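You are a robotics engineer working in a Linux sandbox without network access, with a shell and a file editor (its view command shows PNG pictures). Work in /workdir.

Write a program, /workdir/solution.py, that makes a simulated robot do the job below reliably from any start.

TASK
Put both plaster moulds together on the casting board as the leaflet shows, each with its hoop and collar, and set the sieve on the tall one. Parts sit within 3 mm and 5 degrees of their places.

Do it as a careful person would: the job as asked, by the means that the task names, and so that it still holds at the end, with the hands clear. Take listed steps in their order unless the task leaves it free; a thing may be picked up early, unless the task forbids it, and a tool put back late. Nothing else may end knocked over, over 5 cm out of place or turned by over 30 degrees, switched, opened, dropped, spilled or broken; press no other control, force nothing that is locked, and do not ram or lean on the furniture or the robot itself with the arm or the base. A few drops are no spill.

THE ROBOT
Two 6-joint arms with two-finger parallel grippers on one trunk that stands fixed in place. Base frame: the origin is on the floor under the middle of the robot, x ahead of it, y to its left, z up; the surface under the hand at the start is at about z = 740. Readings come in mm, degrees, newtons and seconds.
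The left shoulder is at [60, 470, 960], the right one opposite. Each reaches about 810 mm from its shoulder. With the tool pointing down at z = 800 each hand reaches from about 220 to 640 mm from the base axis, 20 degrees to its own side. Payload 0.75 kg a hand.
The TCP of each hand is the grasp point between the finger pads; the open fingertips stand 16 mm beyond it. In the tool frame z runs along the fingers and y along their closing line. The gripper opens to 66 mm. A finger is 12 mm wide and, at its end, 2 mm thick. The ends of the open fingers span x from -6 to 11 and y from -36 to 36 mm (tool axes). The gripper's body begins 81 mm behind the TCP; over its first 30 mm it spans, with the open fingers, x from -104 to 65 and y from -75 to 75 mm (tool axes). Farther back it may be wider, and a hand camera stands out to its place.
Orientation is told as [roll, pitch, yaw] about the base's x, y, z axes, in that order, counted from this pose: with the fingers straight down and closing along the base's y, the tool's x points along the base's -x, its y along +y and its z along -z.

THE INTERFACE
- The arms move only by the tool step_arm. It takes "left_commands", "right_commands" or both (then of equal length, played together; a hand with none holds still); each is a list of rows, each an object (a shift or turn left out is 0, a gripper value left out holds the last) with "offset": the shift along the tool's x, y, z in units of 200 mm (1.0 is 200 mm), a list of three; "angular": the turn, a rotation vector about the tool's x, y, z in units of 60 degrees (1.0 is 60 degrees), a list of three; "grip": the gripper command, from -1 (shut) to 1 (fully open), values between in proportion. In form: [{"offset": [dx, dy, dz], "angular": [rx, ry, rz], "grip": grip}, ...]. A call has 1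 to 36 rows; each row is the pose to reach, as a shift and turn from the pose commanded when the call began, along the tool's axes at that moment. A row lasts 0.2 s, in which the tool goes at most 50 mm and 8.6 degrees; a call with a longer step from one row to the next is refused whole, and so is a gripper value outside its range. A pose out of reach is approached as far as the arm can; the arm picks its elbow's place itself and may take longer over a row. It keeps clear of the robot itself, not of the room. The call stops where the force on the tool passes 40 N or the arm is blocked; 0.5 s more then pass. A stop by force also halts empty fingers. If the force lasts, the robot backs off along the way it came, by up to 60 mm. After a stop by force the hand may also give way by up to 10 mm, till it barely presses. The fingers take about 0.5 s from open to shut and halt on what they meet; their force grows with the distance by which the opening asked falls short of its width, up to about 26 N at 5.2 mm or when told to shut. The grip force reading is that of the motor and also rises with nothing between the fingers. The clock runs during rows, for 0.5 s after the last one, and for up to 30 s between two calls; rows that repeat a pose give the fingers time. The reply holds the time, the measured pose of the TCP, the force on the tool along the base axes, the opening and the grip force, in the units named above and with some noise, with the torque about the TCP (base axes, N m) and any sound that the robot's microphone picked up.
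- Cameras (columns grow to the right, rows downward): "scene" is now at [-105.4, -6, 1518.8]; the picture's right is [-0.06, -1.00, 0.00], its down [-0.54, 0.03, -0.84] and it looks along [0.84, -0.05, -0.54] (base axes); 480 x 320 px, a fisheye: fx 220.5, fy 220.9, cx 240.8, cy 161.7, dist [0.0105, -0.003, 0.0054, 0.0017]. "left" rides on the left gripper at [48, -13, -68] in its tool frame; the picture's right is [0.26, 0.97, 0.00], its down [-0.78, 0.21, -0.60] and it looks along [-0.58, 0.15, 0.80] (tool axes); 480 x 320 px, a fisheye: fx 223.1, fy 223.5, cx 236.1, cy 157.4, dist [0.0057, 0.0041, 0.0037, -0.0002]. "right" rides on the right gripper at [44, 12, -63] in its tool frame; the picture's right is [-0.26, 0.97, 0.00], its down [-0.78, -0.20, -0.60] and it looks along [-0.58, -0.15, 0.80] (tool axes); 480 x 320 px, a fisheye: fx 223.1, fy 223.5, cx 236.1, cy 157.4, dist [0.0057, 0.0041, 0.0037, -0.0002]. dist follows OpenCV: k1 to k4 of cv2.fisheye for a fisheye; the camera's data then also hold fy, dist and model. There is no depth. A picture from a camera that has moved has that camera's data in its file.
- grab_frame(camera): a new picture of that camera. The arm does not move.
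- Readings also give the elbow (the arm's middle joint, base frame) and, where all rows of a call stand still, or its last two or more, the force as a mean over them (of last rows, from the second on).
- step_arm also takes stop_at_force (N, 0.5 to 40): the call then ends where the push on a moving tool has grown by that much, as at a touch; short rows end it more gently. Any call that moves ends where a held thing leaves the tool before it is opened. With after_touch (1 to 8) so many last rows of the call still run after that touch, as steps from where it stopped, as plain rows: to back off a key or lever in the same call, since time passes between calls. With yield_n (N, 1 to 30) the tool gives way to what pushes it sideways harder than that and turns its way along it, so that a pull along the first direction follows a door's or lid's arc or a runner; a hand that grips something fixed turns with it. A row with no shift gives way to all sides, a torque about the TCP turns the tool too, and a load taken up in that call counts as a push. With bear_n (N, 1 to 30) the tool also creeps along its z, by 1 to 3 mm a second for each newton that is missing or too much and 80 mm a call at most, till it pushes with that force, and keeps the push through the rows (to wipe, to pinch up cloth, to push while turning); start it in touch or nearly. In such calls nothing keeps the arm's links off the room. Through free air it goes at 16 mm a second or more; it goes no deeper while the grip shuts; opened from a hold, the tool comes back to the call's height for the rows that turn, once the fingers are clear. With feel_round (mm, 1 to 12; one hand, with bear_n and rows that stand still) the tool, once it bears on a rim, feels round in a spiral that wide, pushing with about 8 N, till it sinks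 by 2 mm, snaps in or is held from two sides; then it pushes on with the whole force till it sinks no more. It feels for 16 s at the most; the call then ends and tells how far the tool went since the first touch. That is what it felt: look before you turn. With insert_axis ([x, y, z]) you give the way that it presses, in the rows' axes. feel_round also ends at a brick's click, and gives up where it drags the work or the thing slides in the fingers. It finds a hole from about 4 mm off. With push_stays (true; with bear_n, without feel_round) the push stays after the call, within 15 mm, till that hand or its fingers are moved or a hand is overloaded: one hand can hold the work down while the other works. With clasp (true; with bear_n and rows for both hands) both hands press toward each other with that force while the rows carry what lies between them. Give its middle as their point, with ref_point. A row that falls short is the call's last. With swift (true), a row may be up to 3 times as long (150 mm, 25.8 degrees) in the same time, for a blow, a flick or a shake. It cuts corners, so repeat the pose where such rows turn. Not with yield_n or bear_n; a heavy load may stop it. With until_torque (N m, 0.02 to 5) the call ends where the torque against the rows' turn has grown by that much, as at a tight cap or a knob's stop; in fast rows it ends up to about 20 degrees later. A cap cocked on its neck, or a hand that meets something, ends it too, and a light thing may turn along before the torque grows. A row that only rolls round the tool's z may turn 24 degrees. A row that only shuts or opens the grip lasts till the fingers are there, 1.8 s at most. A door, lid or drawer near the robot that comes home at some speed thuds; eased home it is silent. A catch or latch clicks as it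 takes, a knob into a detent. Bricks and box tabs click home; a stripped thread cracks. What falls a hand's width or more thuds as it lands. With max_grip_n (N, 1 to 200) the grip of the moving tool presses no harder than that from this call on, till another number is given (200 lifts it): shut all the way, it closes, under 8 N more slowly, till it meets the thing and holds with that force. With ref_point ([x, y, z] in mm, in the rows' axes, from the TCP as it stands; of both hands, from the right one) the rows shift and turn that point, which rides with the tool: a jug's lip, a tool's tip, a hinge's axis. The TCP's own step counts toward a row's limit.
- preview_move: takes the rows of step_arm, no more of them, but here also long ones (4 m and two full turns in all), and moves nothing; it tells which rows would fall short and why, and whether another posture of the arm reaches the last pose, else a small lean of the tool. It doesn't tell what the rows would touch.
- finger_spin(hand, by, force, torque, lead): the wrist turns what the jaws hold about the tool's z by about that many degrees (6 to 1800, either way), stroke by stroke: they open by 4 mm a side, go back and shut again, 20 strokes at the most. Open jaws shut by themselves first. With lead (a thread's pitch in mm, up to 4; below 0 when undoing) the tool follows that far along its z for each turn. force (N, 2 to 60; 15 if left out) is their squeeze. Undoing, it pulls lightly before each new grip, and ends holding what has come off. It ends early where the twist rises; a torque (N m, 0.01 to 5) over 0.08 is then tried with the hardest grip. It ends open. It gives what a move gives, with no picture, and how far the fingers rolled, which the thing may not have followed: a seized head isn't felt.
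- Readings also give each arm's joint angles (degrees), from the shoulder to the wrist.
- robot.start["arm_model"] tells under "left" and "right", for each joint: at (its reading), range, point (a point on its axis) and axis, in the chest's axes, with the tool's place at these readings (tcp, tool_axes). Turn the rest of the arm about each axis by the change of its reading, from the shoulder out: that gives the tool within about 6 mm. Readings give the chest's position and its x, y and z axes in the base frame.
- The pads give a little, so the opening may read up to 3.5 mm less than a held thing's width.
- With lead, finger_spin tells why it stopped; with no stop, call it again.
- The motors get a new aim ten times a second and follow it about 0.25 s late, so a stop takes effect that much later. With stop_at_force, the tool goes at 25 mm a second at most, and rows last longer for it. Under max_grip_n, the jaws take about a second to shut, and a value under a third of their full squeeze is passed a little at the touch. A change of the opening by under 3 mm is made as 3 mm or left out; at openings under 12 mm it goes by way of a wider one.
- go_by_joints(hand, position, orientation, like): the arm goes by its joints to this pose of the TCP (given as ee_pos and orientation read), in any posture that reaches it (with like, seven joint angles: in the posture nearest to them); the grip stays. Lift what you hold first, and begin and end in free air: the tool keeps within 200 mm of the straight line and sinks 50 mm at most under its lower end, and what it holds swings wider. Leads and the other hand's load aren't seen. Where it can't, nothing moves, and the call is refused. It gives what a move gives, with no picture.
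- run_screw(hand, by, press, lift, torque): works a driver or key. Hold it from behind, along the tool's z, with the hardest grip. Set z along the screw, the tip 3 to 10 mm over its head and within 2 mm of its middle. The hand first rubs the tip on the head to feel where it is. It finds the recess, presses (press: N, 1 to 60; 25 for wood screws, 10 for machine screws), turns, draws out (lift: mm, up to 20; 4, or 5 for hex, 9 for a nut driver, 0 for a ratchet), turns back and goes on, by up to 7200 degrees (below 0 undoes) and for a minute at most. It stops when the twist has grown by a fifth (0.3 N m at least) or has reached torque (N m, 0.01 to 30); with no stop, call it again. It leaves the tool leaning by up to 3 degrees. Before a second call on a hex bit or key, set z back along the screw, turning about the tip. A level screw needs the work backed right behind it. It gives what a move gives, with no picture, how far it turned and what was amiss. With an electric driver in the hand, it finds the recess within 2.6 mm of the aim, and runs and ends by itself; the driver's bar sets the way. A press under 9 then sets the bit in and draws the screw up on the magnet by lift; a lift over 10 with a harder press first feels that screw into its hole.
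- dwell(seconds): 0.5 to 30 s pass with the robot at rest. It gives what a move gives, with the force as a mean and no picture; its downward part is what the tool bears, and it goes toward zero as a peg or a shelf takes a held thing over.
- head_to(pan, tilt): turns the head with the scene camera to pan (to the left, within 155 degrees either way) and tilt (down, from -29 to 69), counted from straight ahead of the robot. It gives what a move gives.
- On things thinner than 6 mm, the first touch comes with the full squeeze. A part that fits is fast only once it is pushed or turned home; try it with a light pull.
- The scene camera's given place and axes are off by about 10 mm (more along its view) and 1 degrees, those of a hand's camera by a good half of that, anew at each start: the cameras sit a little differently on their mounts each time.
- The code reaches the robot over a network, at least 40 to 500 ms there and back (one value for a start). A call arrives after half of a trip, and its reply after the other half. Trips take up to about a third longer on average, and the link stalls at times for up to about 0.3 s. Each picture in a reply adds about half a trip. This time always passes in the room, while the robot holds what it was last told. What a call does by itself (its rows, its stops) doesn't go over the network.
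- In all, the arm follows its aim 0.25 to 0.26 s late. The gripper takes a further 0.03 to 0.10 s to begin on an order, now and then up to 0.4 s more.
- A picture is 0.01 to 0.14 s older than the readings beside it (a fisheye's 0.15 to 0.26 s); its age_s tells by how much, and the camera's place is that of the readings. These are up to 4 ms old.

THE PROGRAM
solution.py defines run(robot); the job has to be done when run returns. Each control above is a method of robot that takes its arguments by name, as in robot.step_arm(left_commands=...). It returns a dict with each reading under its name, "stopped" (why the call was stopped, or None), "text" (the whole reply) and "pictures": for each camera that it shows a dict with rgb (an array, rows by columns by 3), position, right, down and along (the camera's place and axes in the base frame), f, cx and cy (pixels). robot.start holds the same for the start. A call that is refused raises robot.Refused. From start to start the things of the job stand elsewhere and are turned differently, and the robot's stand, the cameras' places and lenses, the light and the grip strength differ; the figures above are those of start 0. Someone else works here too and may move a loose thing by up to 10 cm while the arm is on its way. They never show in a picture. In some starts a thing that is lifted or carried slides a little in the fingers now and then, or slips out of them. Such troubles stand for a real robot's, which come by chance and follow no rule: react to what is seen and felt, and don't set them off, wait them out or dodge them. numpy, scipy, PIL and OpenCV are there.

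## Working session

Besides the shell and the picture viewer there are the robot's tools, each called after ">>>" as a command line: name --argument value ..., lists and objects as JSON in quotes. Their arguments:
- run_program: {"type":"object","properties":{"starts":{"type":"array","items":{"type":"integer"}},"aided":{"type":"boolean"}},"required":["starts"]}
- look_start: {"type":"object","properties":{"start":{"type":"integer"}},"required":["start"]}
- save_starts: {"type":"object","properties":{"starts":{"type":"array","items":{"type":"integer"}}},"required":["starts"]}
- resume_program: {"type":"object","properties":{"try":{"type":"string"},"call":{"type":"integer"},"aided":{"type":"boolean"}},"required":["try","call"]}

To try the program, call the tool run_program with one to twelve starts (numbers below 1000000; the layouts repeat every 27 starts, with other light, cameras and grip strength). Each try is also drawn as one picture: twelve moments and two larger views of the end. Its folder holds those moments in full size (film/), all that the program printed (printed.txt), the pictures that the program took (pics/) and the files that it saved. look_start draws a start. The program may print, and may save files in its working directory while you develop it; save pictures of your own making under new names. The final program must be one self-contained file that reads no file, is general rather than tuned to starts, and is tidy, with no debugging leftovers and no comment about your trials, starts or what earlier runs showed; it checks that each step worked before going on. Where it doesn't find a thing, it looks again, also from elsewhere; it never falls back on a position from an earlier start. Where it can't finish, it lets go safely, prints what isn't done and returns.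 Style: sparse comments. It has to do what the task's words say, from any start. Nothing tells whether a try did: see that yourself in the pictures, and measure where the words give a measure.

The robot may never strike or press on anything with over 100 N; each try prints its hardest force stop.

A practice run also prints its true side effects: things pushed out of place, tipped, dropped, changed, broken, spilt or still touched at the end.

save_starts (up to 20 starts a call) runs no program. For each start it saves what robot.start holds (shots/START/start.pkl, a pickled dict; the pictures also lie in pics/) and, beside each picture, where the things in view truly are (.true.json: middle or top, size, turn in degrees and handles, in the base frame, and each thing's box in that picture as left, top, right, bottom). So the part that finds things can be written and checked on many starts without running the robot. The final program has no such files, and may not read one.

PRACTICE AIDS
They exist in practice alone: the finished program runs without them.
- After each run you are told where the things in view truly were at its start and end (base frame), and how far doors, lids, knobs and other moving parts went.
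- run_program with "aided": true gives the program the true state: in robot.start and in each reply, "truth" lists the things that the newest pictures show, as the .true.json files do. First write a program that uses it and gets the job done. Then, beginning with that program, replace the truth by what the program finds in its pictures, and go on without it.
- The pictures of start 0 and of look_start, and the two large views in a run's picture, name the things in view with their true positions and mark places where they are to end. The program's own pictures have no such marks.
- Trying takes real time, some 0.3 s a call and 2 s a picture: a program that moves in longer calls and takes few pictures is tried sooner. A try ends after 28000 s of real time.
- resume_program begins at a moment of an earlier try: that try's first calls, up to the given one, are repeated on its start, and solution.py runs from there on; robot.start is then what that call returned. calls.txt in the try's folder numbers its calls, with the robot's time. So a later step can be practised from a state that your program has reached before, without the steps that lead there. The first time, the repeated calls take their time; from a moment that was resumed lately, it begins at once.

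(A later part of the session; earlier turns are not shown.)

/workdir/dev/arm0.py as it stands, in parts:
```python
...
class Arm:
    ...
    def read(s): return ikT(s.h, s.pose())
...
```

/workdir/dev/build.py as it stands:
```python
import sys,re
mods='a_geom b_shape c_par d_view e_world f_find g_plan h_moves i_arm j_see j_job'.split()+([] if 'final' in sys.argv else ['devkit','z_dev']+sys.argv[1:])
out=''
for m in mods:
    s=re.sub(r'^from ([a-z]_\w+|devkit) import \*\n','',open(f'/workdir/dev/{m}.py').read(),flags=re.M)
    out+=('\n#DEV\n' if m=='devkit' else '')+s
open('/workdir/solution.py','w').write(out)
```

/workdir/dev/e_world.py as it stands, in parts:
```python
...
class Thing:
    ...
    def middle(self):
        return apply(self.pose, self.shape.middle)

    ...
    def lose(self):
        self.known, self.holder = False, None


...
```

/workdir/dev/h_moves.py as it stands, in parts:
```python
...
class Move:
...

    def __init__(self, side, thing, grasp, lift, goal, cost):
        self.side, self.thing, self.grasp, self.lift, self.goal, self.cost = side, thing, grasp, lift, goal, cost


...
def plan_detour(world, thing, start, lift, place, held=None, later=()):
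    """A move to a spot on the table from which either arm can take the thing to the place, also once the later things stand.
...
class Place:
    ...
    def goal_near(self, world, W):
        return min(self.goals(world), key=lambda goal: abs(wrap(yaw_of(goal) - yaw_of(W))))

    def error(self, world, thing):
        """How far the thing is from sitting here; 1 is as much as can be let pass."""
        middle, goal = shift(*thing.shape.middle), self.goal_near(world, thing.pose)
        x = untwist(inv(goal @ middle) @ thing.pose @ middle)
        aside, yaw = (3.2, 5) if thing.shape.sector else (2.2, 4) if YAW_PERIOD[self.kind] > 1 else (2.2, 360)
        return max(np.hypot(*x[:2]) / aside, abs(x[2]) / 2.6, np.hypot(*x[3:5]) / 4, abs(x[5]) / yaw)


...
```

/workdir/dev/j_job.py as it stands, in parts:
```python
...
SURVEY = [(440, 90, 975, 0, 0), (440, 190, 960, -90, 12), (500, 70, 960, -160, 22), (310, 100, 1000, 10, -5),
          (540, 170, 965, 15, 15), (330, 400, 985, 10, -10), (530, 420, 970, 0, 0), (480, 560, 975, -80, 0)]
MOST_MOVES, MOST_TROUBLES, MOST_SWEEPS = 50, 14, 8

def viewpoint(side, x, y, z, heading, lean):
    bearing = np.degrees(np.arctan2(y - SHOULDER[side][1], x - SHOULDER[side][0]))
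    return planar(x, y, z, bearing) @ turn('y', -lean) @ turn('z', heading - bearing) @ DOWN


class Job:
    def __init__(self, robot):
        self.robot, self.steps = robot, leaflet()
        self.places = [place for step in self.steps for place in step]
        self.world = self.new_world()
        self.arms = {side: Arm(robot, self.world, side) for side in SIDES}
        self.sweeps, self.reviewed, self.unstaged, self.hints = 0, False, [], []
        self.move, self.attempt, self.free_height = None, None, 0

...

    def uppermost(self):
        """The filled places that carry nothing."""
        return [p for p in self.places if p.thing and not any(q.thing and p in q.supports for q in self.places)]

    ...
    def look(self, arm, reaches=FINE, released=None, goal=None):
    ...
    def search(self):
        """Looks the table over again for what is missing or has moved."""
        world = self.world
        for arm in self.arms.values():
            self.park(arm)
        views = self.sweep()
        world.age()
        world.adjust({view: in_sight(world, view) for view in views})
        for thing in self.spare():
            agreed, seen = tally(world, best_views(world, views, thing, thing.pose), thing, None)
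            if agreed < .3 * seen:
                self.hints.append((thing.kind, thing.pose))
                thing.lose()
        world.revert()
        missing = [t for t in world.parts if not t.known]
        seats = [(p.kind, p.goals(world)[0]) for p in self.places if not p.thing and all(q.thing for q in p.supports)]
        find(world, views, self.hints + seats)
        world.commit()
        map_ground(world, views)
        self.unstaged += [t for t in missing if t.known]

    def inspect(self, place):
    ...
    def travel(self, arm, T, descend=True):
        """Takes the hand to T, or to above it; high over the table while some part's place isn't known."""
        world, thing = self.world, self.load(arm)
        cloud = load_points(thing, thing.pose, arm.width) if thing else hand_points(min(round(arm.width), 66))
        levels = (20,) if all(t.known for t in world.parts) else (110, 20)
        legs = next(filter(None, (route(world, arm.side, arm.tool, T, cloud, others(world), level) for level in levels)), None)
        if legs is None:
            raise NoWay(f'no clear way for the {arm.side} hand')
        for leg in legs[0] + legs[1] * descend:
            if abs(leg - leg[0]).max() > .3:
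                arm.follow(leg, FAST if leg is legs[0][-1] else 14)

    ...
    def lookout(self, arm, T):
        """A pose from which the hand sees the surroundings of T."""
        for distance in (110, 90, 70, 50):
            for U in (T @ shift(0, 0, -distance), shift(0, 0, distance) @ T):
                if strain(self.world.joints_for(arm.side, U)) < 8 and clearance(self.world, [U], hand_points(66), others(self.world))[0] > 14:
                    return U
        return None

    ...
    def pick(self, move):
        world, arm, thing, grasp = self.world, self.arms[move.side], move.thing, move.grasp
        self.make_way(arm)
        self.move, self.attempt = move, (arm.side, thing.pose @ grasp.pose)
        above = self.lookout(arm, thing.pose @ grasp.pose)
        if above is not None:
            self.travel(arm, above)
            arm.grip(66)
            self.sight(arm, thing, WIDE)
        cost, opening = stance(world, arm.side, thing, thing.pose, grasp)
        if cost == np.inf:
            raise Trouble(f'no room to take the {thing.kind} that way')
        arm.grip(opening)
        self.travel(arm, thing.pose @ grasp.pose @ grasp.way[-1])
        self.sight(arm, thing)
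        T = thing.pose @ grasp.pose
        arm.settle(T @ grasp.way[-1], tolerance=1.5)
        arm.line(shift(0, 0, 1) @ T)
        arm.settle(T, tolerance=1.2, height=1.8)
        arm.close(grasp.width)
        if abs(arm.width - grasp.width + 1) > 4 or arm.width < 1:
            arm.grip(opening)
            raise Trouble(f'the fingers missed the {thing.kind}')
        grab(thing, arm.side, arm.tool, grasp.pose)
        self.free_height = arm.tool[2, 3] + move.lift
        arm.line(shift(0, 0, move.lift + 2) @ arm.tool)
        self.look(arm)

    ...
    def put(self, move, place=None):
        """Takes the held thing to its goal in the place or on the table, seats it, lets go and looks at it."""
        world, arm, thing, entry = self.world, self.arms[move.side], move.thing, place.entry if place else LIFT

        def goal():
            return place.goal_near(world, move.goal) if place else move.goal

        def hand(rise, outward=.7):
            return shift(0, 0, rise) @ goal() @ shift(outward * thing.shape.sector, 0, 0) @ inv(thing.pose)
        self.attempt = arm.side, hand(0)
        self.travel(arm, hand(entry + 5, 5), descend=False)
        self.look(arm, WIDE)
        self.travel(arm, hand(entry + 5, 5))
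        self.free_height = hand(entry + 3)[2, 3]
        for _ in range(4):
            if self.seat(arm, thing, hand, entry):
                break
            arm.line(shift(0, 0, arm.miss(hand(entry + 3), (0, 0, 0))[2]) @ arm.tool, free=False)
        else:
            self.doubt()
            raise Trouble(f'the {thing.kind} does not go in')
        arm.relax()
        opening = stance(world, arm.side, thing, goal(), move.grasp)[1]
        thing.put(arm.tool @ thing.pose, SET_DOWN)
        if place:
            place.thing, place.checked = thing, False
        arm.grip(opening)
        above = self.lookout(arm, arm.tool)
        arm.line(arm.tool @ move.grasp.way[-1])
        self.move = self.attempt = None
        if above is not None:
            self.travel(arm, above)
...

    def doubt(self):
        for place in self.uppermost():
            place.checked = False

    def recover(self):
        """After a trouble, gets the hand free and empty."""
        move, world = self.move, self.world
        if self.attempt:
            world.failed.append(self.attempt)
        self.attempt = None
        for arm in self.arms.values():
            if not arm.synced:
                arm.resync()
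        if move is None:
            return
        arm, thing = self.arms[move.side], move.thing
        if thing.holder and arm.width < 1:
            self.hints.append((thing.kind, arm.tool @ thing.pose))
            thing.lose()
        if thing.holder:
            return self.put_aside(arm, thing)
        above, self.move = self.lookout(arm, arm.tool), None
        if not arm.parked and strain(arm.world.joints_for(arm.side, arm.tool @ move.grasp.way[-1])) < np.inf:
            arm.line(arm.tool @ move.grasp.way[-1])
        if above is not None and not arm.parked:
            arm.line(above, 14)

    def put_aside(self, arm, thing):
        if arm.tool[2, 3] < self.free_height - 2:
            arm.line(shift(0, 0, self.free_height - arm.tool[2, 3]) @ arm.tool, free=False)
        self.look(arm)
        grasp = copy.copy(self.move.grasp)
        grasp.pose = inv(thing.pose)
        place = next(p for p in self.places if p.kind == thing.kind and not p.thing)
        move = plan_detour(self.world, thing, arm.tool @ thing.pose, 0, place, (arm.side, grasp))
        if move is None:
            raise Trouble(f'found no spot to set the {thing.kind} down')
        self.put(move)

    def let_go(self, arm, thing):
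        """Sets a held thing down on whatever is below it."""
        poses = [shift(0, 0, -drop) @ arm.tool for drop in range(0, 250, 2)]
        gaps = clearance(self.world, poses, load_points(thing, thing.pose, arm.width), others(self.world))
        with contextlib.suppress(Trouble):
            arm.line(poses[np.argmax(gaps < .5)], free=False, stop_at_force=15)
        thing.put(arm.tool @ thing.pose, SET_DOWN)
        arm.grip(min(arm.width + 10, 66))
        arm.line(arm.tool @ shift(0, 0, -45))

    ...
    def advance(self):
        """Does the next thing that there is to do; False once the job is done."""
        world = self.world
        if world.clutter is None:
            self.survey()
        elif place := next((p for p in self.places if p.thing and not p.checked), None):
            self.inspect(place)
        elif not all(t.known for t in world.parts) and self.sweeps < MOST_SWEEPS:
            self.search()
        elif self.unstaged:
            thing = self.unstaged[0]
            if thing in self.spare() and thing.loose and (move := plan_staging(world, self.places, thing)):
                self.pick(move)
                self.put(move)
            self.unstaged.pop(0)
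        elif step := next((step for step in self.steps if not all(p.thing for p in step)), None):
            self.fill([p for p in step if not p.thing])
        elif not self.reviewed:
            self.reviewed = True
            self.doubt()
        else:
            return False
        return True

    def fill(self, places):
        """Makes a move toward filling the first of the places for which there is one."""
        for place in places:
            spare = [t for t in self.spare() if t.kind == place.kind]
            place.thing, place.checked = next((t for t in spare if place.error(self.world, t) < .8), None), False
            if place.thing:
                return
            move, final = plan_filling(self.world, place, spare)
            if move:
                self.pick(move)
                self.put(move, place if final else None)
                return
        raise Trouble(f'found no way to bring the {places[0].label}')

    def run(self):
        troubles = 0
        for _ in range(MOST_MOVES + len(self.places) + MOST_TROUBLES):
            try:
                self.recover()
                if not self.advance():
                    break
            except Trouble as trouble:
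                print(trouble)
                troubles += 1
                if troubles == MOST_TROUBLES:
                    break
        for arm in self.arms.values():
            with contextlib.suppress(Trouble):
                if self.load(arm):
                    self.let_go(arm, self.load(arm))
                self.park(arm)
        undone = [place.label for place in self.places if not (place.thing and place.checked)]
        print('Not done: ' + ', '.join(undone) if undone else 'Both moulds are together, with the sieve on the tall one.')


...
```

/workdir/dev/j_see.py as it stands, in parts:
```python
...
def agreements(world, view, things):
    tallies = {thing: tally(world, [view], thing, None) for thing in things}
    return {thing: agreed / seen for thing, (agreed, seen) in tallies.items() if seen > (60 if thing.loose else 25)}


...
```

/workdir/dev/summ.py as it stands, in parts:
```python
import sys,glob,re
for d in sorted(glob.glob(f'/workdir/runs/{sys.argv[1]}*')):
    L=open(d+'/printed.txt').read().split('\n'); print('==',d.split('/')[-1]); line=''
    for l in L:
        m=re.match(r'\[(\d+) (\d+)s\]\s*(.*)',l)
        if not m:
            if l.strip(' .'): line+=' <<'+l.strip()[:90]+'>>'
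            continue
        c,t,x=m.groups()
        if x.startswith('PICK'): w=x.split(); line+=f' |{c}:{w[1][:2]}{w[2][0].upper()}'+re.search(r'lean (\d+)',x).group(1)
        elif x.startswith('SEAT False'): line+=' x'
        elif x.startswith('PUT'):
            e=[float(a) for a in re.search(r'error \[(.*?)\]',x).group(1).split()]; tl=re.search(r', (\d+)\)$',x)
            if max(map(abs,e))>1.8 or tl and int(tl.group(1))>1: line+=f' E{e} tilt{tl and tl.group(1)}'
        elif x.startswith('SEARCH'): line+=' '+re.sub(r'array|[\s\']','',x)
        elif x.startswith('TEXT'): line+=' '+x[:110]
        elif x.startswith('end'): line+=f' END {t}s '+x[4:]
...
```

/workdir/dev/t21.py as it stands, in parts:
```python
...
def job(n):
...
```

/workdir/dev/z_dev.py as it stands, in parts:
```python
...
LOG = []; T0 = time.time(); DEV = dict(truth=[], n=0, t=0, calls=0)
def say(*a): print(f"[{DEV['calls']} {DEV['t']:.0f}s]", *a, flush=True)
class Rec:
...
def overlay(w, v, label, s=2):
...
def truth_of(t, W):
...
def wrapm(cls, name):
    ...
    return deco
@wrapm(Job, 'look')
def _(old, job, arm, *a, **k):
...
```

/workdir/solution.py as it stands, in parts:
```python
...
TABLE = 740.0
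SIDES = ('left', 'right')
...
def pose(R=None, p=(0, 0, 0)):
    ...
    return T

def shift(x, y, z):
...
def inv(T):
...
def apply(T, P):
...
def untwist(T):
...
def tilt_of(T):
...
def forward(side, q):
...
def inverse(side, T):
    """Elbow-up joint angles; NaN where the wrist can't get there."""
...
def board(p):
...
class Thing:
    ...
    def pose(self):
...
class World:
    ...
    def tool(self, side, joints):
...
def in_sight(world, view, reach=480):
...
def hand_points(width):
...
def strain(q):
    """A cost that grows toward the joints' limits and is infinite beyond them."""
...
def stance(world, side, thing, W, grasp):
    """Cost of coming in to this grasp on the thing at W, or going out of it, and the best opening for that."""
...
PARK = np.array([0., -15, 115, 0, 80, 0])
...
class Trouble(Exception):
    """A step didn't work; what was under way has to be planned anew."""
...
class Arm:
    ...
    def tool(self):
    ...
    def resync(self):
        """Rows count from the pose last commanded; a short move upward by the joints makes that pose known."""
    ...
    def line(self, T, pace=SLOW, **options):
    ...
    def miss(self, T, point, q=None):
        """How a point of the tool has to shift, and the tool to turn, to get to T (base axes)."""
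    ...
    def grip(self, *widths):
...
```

```bash
cd /workdir/dev; export OMP_NUM_THREADS=1 OPENBLAS_NUM_THREADS=1; python3 - <<'EOF'
s=open('j_job.py').read()
def rep(a,b):
    global s
    assert s.count(a)==1,(s.count(a),a); s=s.replace(a,b)
rep("MOST_MOVES, MOST_TROUBLES, MOST_SWEEPS = 50, 14, 8","MOST_TURNS, MOST_TROUBLES, MOST_SWEEPS = 120, 14, 8")
rep("range(MOST_MOVES + len(self.places) + MOST_TROUBLES)","range(MOST_TURNS)")
rep("self.sweeps, self.reviewed, self.unstaged, self.hints = 0, False, [], []","self.sweeps, self.reviewed, self.unstaged, self.hints, self.sought = 0, False, [], [], set()")
rep('''    def uppermost(self):''','''    def missing(self):
        return {t for t in self.world.parts if not t.known}

    def uppermost(self):''')
rep("        missing = [t for t in world.parts if not t.known]\n","        missing = self.missing()\n")
rep("        self.unstaged += [t for t in missing if t.known]\n","        self.sought = self.missing()\n        self.unstaged += missing - self.sought\n")
rep("levels = (20,) if all(t.known for t in world.parts) else (110, 20)","levels = (110, 20) if self.missing() else (20,)")
rep("elif not all(t.known for t in world.parts) and self.sweeps < MOST_SWEEPS:","elif self.missing() - self.sought and self.sweeps < MOST_SWEEPS:")
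rep("        raise Trouble(f'found no way to bring","        self.sought = set()\n        raise Trouble(f'found no way to bring")
rep('''        cost, opening = stance(world, arm.side, thing, thing.pose, grasp)
''','''        cost, move.opening = stance(world, arm.side, thing, thing.pose, grasp)
''')
rep('''that way')
        arm.grip(opening)
''','''that way')
        arm.grip(move.opening)
''')
rep('''            arm.grip(opening)
            raise Trouble(f'the fingers missed''','''            raise Trouble(f'the fingers missed''')
rep('''            self.doubt()
            raise Trouble(f'the {thing.kind} does not go in')''','''            raise Trouble(f'the {thing.kind} does not go in')''')
rep("        opening = stance(world, arm.side, thing, goal(), move.grasp)[1]\n","        move.opening = stance(world, arm.side, thing, goal(), move.grasp)[1]\n")
rep('''        arm.grip(opening)
        above = self.lookout(arm, arm.tool)''','''        arm.grip(move.opening)
        above = self.lookout(arm, arm.tool)''')
rep("        self.attempt = arm.side, hand(0)\n","        self.move, self.attempt = move, (arm.side, hand(0))\n")
a=s.index("    def doubt(self):"); b=s.index("    def let_go")
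s=s[:a]+'''    def recover(self):
        """After a trouble, gets the hand free and empty."""
        move, world = self.move, self.world
        if self.attempt:
            world.failed.append(self.attempt)
        self.attempt = None
        for arm in self.arms.values():
            if not arm.synced:
                arm.resync()
        if move is None:
            return
        arm, thing = self.arms[move.side], move.thing
        for place in self.uppermost():
            place.checked &= np.hypot(*(place.thing.middle - arm.tool[:3, 3])[:2]) > 110
        if thing.holder and arm.width > 1:
            self.put_aside(arm, thing, move.grasp)
            return
        if thing.holder:
            self.hints.append((thing.kind, arm.tool @ thing.pose))
            thing.lose()
        self.move = None
        if 1 < arm.width < move.opening - 1:
            arm.grip(move.opening)
        if arm.tool[2, 3] < TABLE + 200:
            arm.line(arm.tool @ move.grasp.way[-1])

    def put_aside(self, arm, thing, grasp):
        rise, self.free_height = self.free_height - arm.tool[2, 3], 0
        if rise > 2:
            arm.line(shift(0, 0, rise) @ arm.tool, free=False)
        self.look(arm)
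        grasp = copy.copy(grasp)
        grasp.pose = inv(thing.pose)
        place = next(p for p in self.places if p.kind == thing.kind and not p.thing)
        move = plan_detour(self.world, thing, arm.tool @ thing.pose, 0, place, (arm.side, grasp))
        if move is None:
            raise Trouble(f'found no spot to set the {thing.kind} down')
        self.put(move)

'''+s[b:]
rep('''            self.reviewed = True
            self.doubt()
''','''            self.reviewed = True
            for place in self.uppermost():
                place.checked = False
''')
open('j_job.py','w').write(s)
s=open('h_moves.py').read()
rep("side, thing, grasp, lift, goal, cost\n","side, thing, grasp, lift, goal, cost\n        self.opening = 0\n")
open('h_moves.py','w').write(s)

s=open('z_dev.py').read()
a=s.index("@wrapm(Job, 'look')")
s=s[:a]+'''_observe = observe
def observe(w, view, *a, **k):
    before = {t: t.pose for t in w.parts if t.known}
    _observe(w, view, *a, **k); DEV['n'] += 1
    r = agreements(w, view, [t for t in w.parts if t.holder == view.name] + in_sight(w, view, 380))
    say(f'look{DEV["n"]}', ' '.join(f'{t.kind[:2]}{"*" if t.holder else ""}:{q:.2f}' for t, q in r.items()), 'play', np.array2string(view.play, precision=2))
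    for t in before:
        if t.known:
            d = untwist(inv(before[t] @ shift(*t.shape.middle)) @ t.pose @ shift(*t.shape.middle))
            if t.holder or abs(d).max() > .8: say('     moved', t.kind, d)
        else: say('LOST', t.kind)
    cv2.imwrite(f'v{DEV["n"]:03d}.jpg', overlay(w, view, str(DEV['n']))[..., ::-1])
@wrapm(Arm, 'settle')
def _(old, arm, T, point=(0, 0, 0), *a, **k):
    m = arm.miss(T, point); c = DEV['calls']; old(arm, T, point, *a, **k); say('  settle', m, '->', arm.miss(T, point), DEV['calls'] - c)
@wrapm(Job, 'pick')
def _(old, job, move, *a, **k):
    say('PICK', move.thing.kind, move.side, 'at', move.thing.middle, 'lean %.0f w %.1f cost %.1f' % (np.degrees(np.arccos(-move.grasp.pose[2, 2])), move.grasp.width, move.cost), 'to', move.goal[:3, 3], f'real {time.time()-T0:.0f}')
    old(job, move, *a, **k); say('  width', job.arms[move.side].width, 'inhand-nominal', untwist(move.thing.pose @ move.grasp.pose))
@wrapm(Job, 'put')
def _(old, job, move, place=None):
    old(job, move, place); t = move.thing; x = truth_of(t, t.pose); goal = place.goal_near(job.world, move.goal) if place else move.goal
    say('  PUT', t.kind, 'table' if not place else 'ok' if place.checked else 'doubt', 'error', untwist(inv(goal @ shift(*t.shape.middle)) @ t.pose @ shift(*t.shape.middle)), 'est', t.middle, 'truth', x and (x['centre'], x['yaw'], x['tilt']))
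@wrapm(Job, 'survey')
def _(old, job):
    old(job); say('survey', f'real {time.time()-T0:.0f}', 'board', untwist(job.world.board.pose), 'missing', [t.kind for t in job.missing()])
    for h in SIDES: say(job.world.state[job.world.slots[h]])
@wrapm(Job, 'search')
def _(old, job):
    lost = job.missing(); old(job); say('SEARCH', [(t.kind, t.known and (t.middle.round(), round(tilt_of(t.pose)))) for t in lost | job.missing()])
@wrapm(Job, 'inspect')
def _(old, job, place):
    P = [(p, p.thing) for p in job.places if p.thing and not p.checked]
    try: old(job, place)
    finally: say('INSPECT', [(p.kind, round(float(p.error(job.world, t)), 2)) for p, t in P if p.checked or not p.thing])
@wrapm(Job, 'seat')
def _(old, job, arm, thing, hand, entry):
    r = old(job, arm, thing, hand, entry); say('  SEAT', r, arm.miss(hand(0), apply(thing.pose, thing.shape.middle * [1, 1, 0])), 'J', arm.joints); return r
def run(robot):
    try: Job(Rec(robot)).run()
    except Exception: say(traceback.format_exc()[-500:])
    pickle.dump(dict(start=robot.start, log=LOG), open('log.pkl', 'wb')); say(f'end real {time.time()-T0:.0f}')
'''
open('z_dev.py','w').write(s)
s=open('summ.py').read()
s=s.replace("        elif x.startswith('SEARCH')","        elif x.startswith(('SEARCH','INSPECT','LOST'))").replace("elif x.startswith(('SEARCH','INSPECT','LOST')): line","elif x.startswith(('SEARCH','INSPECT','LOST')): line")
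s=s.replace("            if max(map(abs,e))>1.8","            line+={'table':'_','ok':'','doubt':'?'}[x.split()[2]]\n            if max(map(abs,e))>1.8").replace("re.search(r'lean (\\d+)',x).group(1)","re.search(r'lean (\\d+)',x).group(1)+('c' if w[1]=='quarter' and float(re.search(r' w (\\S+)',x).group(1))>50 else '')")
s=s.replace("elif x.startswith('TEXT'): line+=' '+x[:110]","elif x.startswith('TEXT'): line+=' '+x[5:85]")
open('summ.py','w').write(s)
EOF
cat > t41.py <<'EOF'
from j_job import *
for k in range(0,14):
    dx, dy, dz = -25 * abs(np.sin(1.1 * k)), 30 * np.sin(2.4 * k), 10 * (k > 0)
    Q=[PARK]+[inverse('left', viewpoint('left', x + dx, y + dy, z + dz, h, l)) for x,y,z,h,l in SURVEY]+[PARK]
    P=np.array([apply(forward('left',q),hand_points(66)) for a,b in zip(Q,Q[1:]) for q in np.linspace(a,b,20)]).reshape(-1,3)
    print(k,round(dx),round(dy),strain(np.array(Q)).round(1),'min z %.0f'%P[:,2].min(),'max x below 1030: %.0f'%P[P[:,2]<1030,0].max())
EOF
python3 t41.py; python3 build.py; python3 -m pyflakes ../solution.py 2>/dev/null | head; python3 t21.py 1 26 | cut -c1-400
```

```text
0 0 0 [0.1 0.7 0.  0.1 0.1 0.1 0.  0.  0.  0.1] min z 933 max x below 1030: 572
1 -22 20 [0.1 0.2 0.  0.1 0.1 0.  0.1 0.  0.  0.1] min z 943 max x below 1030: 546
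2 -20 -30 [0.1 1.8 0.  0.2 0.2 0.1 0.1 0.  0.  0.1] min z 943 max x below 1030: 549
3 -4 24 [0.1 0.3 0.  0.1 0.1 0.1 0.  0.  0.  0.1] min z 943 max x below 1030: 565
4 -24 -5 [0.1 0.4 0.  0.1 0.1 0.1 0.1 0.  0.  0.1] min z 943 max x below 1030: 545
5 -18 -16 [0.1 0.9 0.  0.1 0.1 0.1 0.1 0.  0.  0.1] min z 943 max x below 1030: 551
6 -8 29 [0.1 0.2 0.  0.1 0.1 0.1 0.1 0.  0.  0.1] min z 943 max x below 1030: 561
7 -25 -27 [0.1 1.1 0.  0.2 0.1 0.1 0.1 0.  0.  0.1] min z 943 max x below 1030: 544
8 -15 10 [0.1 0.3 0.  0.1 0.1 0.1 0.1 0.  0.  0.1] min z 943 max x below 1030: 554
9 -11 11 [0.1 0.4 0.  0.1 0.1 0.1 0.1 0.  0.  0.1] min z 943 max x below 1030: 557
10 -25 -27 [0.1 1.2 0.  0.2 0.1 0.1 0.1 0.  0.  0.1] min z 943 max x below 1030: 544
11 -11 29 [0.1 0.2 0.  0.1 0.1 0.1 0.1 0.  0.  0.1] min z 943 max x below 1030: 557
12 -15 -15 [0.1 1.  0.  0.2 0.1 0.1 0.1 0.  0.  0.1] min z 943 max x below 1030: 554
13 -25 -6 [0.1 0.4 0.  0.1 0.1 0.1 0.1 0.  0.  0.1] min z 943 max x below 1030: 544
 1 [525.  50.] 13  STAGE qu:l35c/8.0 vf:l10/2.8v31 ef:r20/4.8v22 ha:r20/3.3v12 ha:r25/2.6v22 qu:l20/1.7v20 qu:l15/1.4v21 qu:l5/1.4v31 qu:l20/1.2v30 bh:[via r20/5.8]r20/2.7v12 rh:l10/2.8v20 ec:r25/2.4v12 vc:l15/1.3v20 si:[via r5/2.9]l15/1.4v20 15s
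efoot [ 742. -290.  756.] -116 goals [(array([ 525., -130.,  756.]), 90), (array([ 525., -130.,  756.]), -90)]
  left take (0, 0, '') put (0, 0, '') both (0, 0, '')
  right take (10, np.int64(2), '2.1/45 2.4/50 inf/35 inf/40 inf/40') put (270, np.int64(242), '0.2/15 0.2/15 0.2/15 0.2/15 0.2/20') both (1, np.int64(1), '7.8/50')
26 [525. -50.] 13  vf:l30/4.3v22 ef:FAIL ha:r20/1.7v02 ha:r5/1.0v13 qu:l40/3.6v21 qu:r35/4.1v22 qu:l25/3.3v22 qu:l25/3.1v21 bh:[via r15/5.7]r10/1.9v02 rh:[via l0/3.9]l25/2.7v22 ec:r10/1.1v02 vc:l25/2.4v21 si:r35/3.8v21 21s
```

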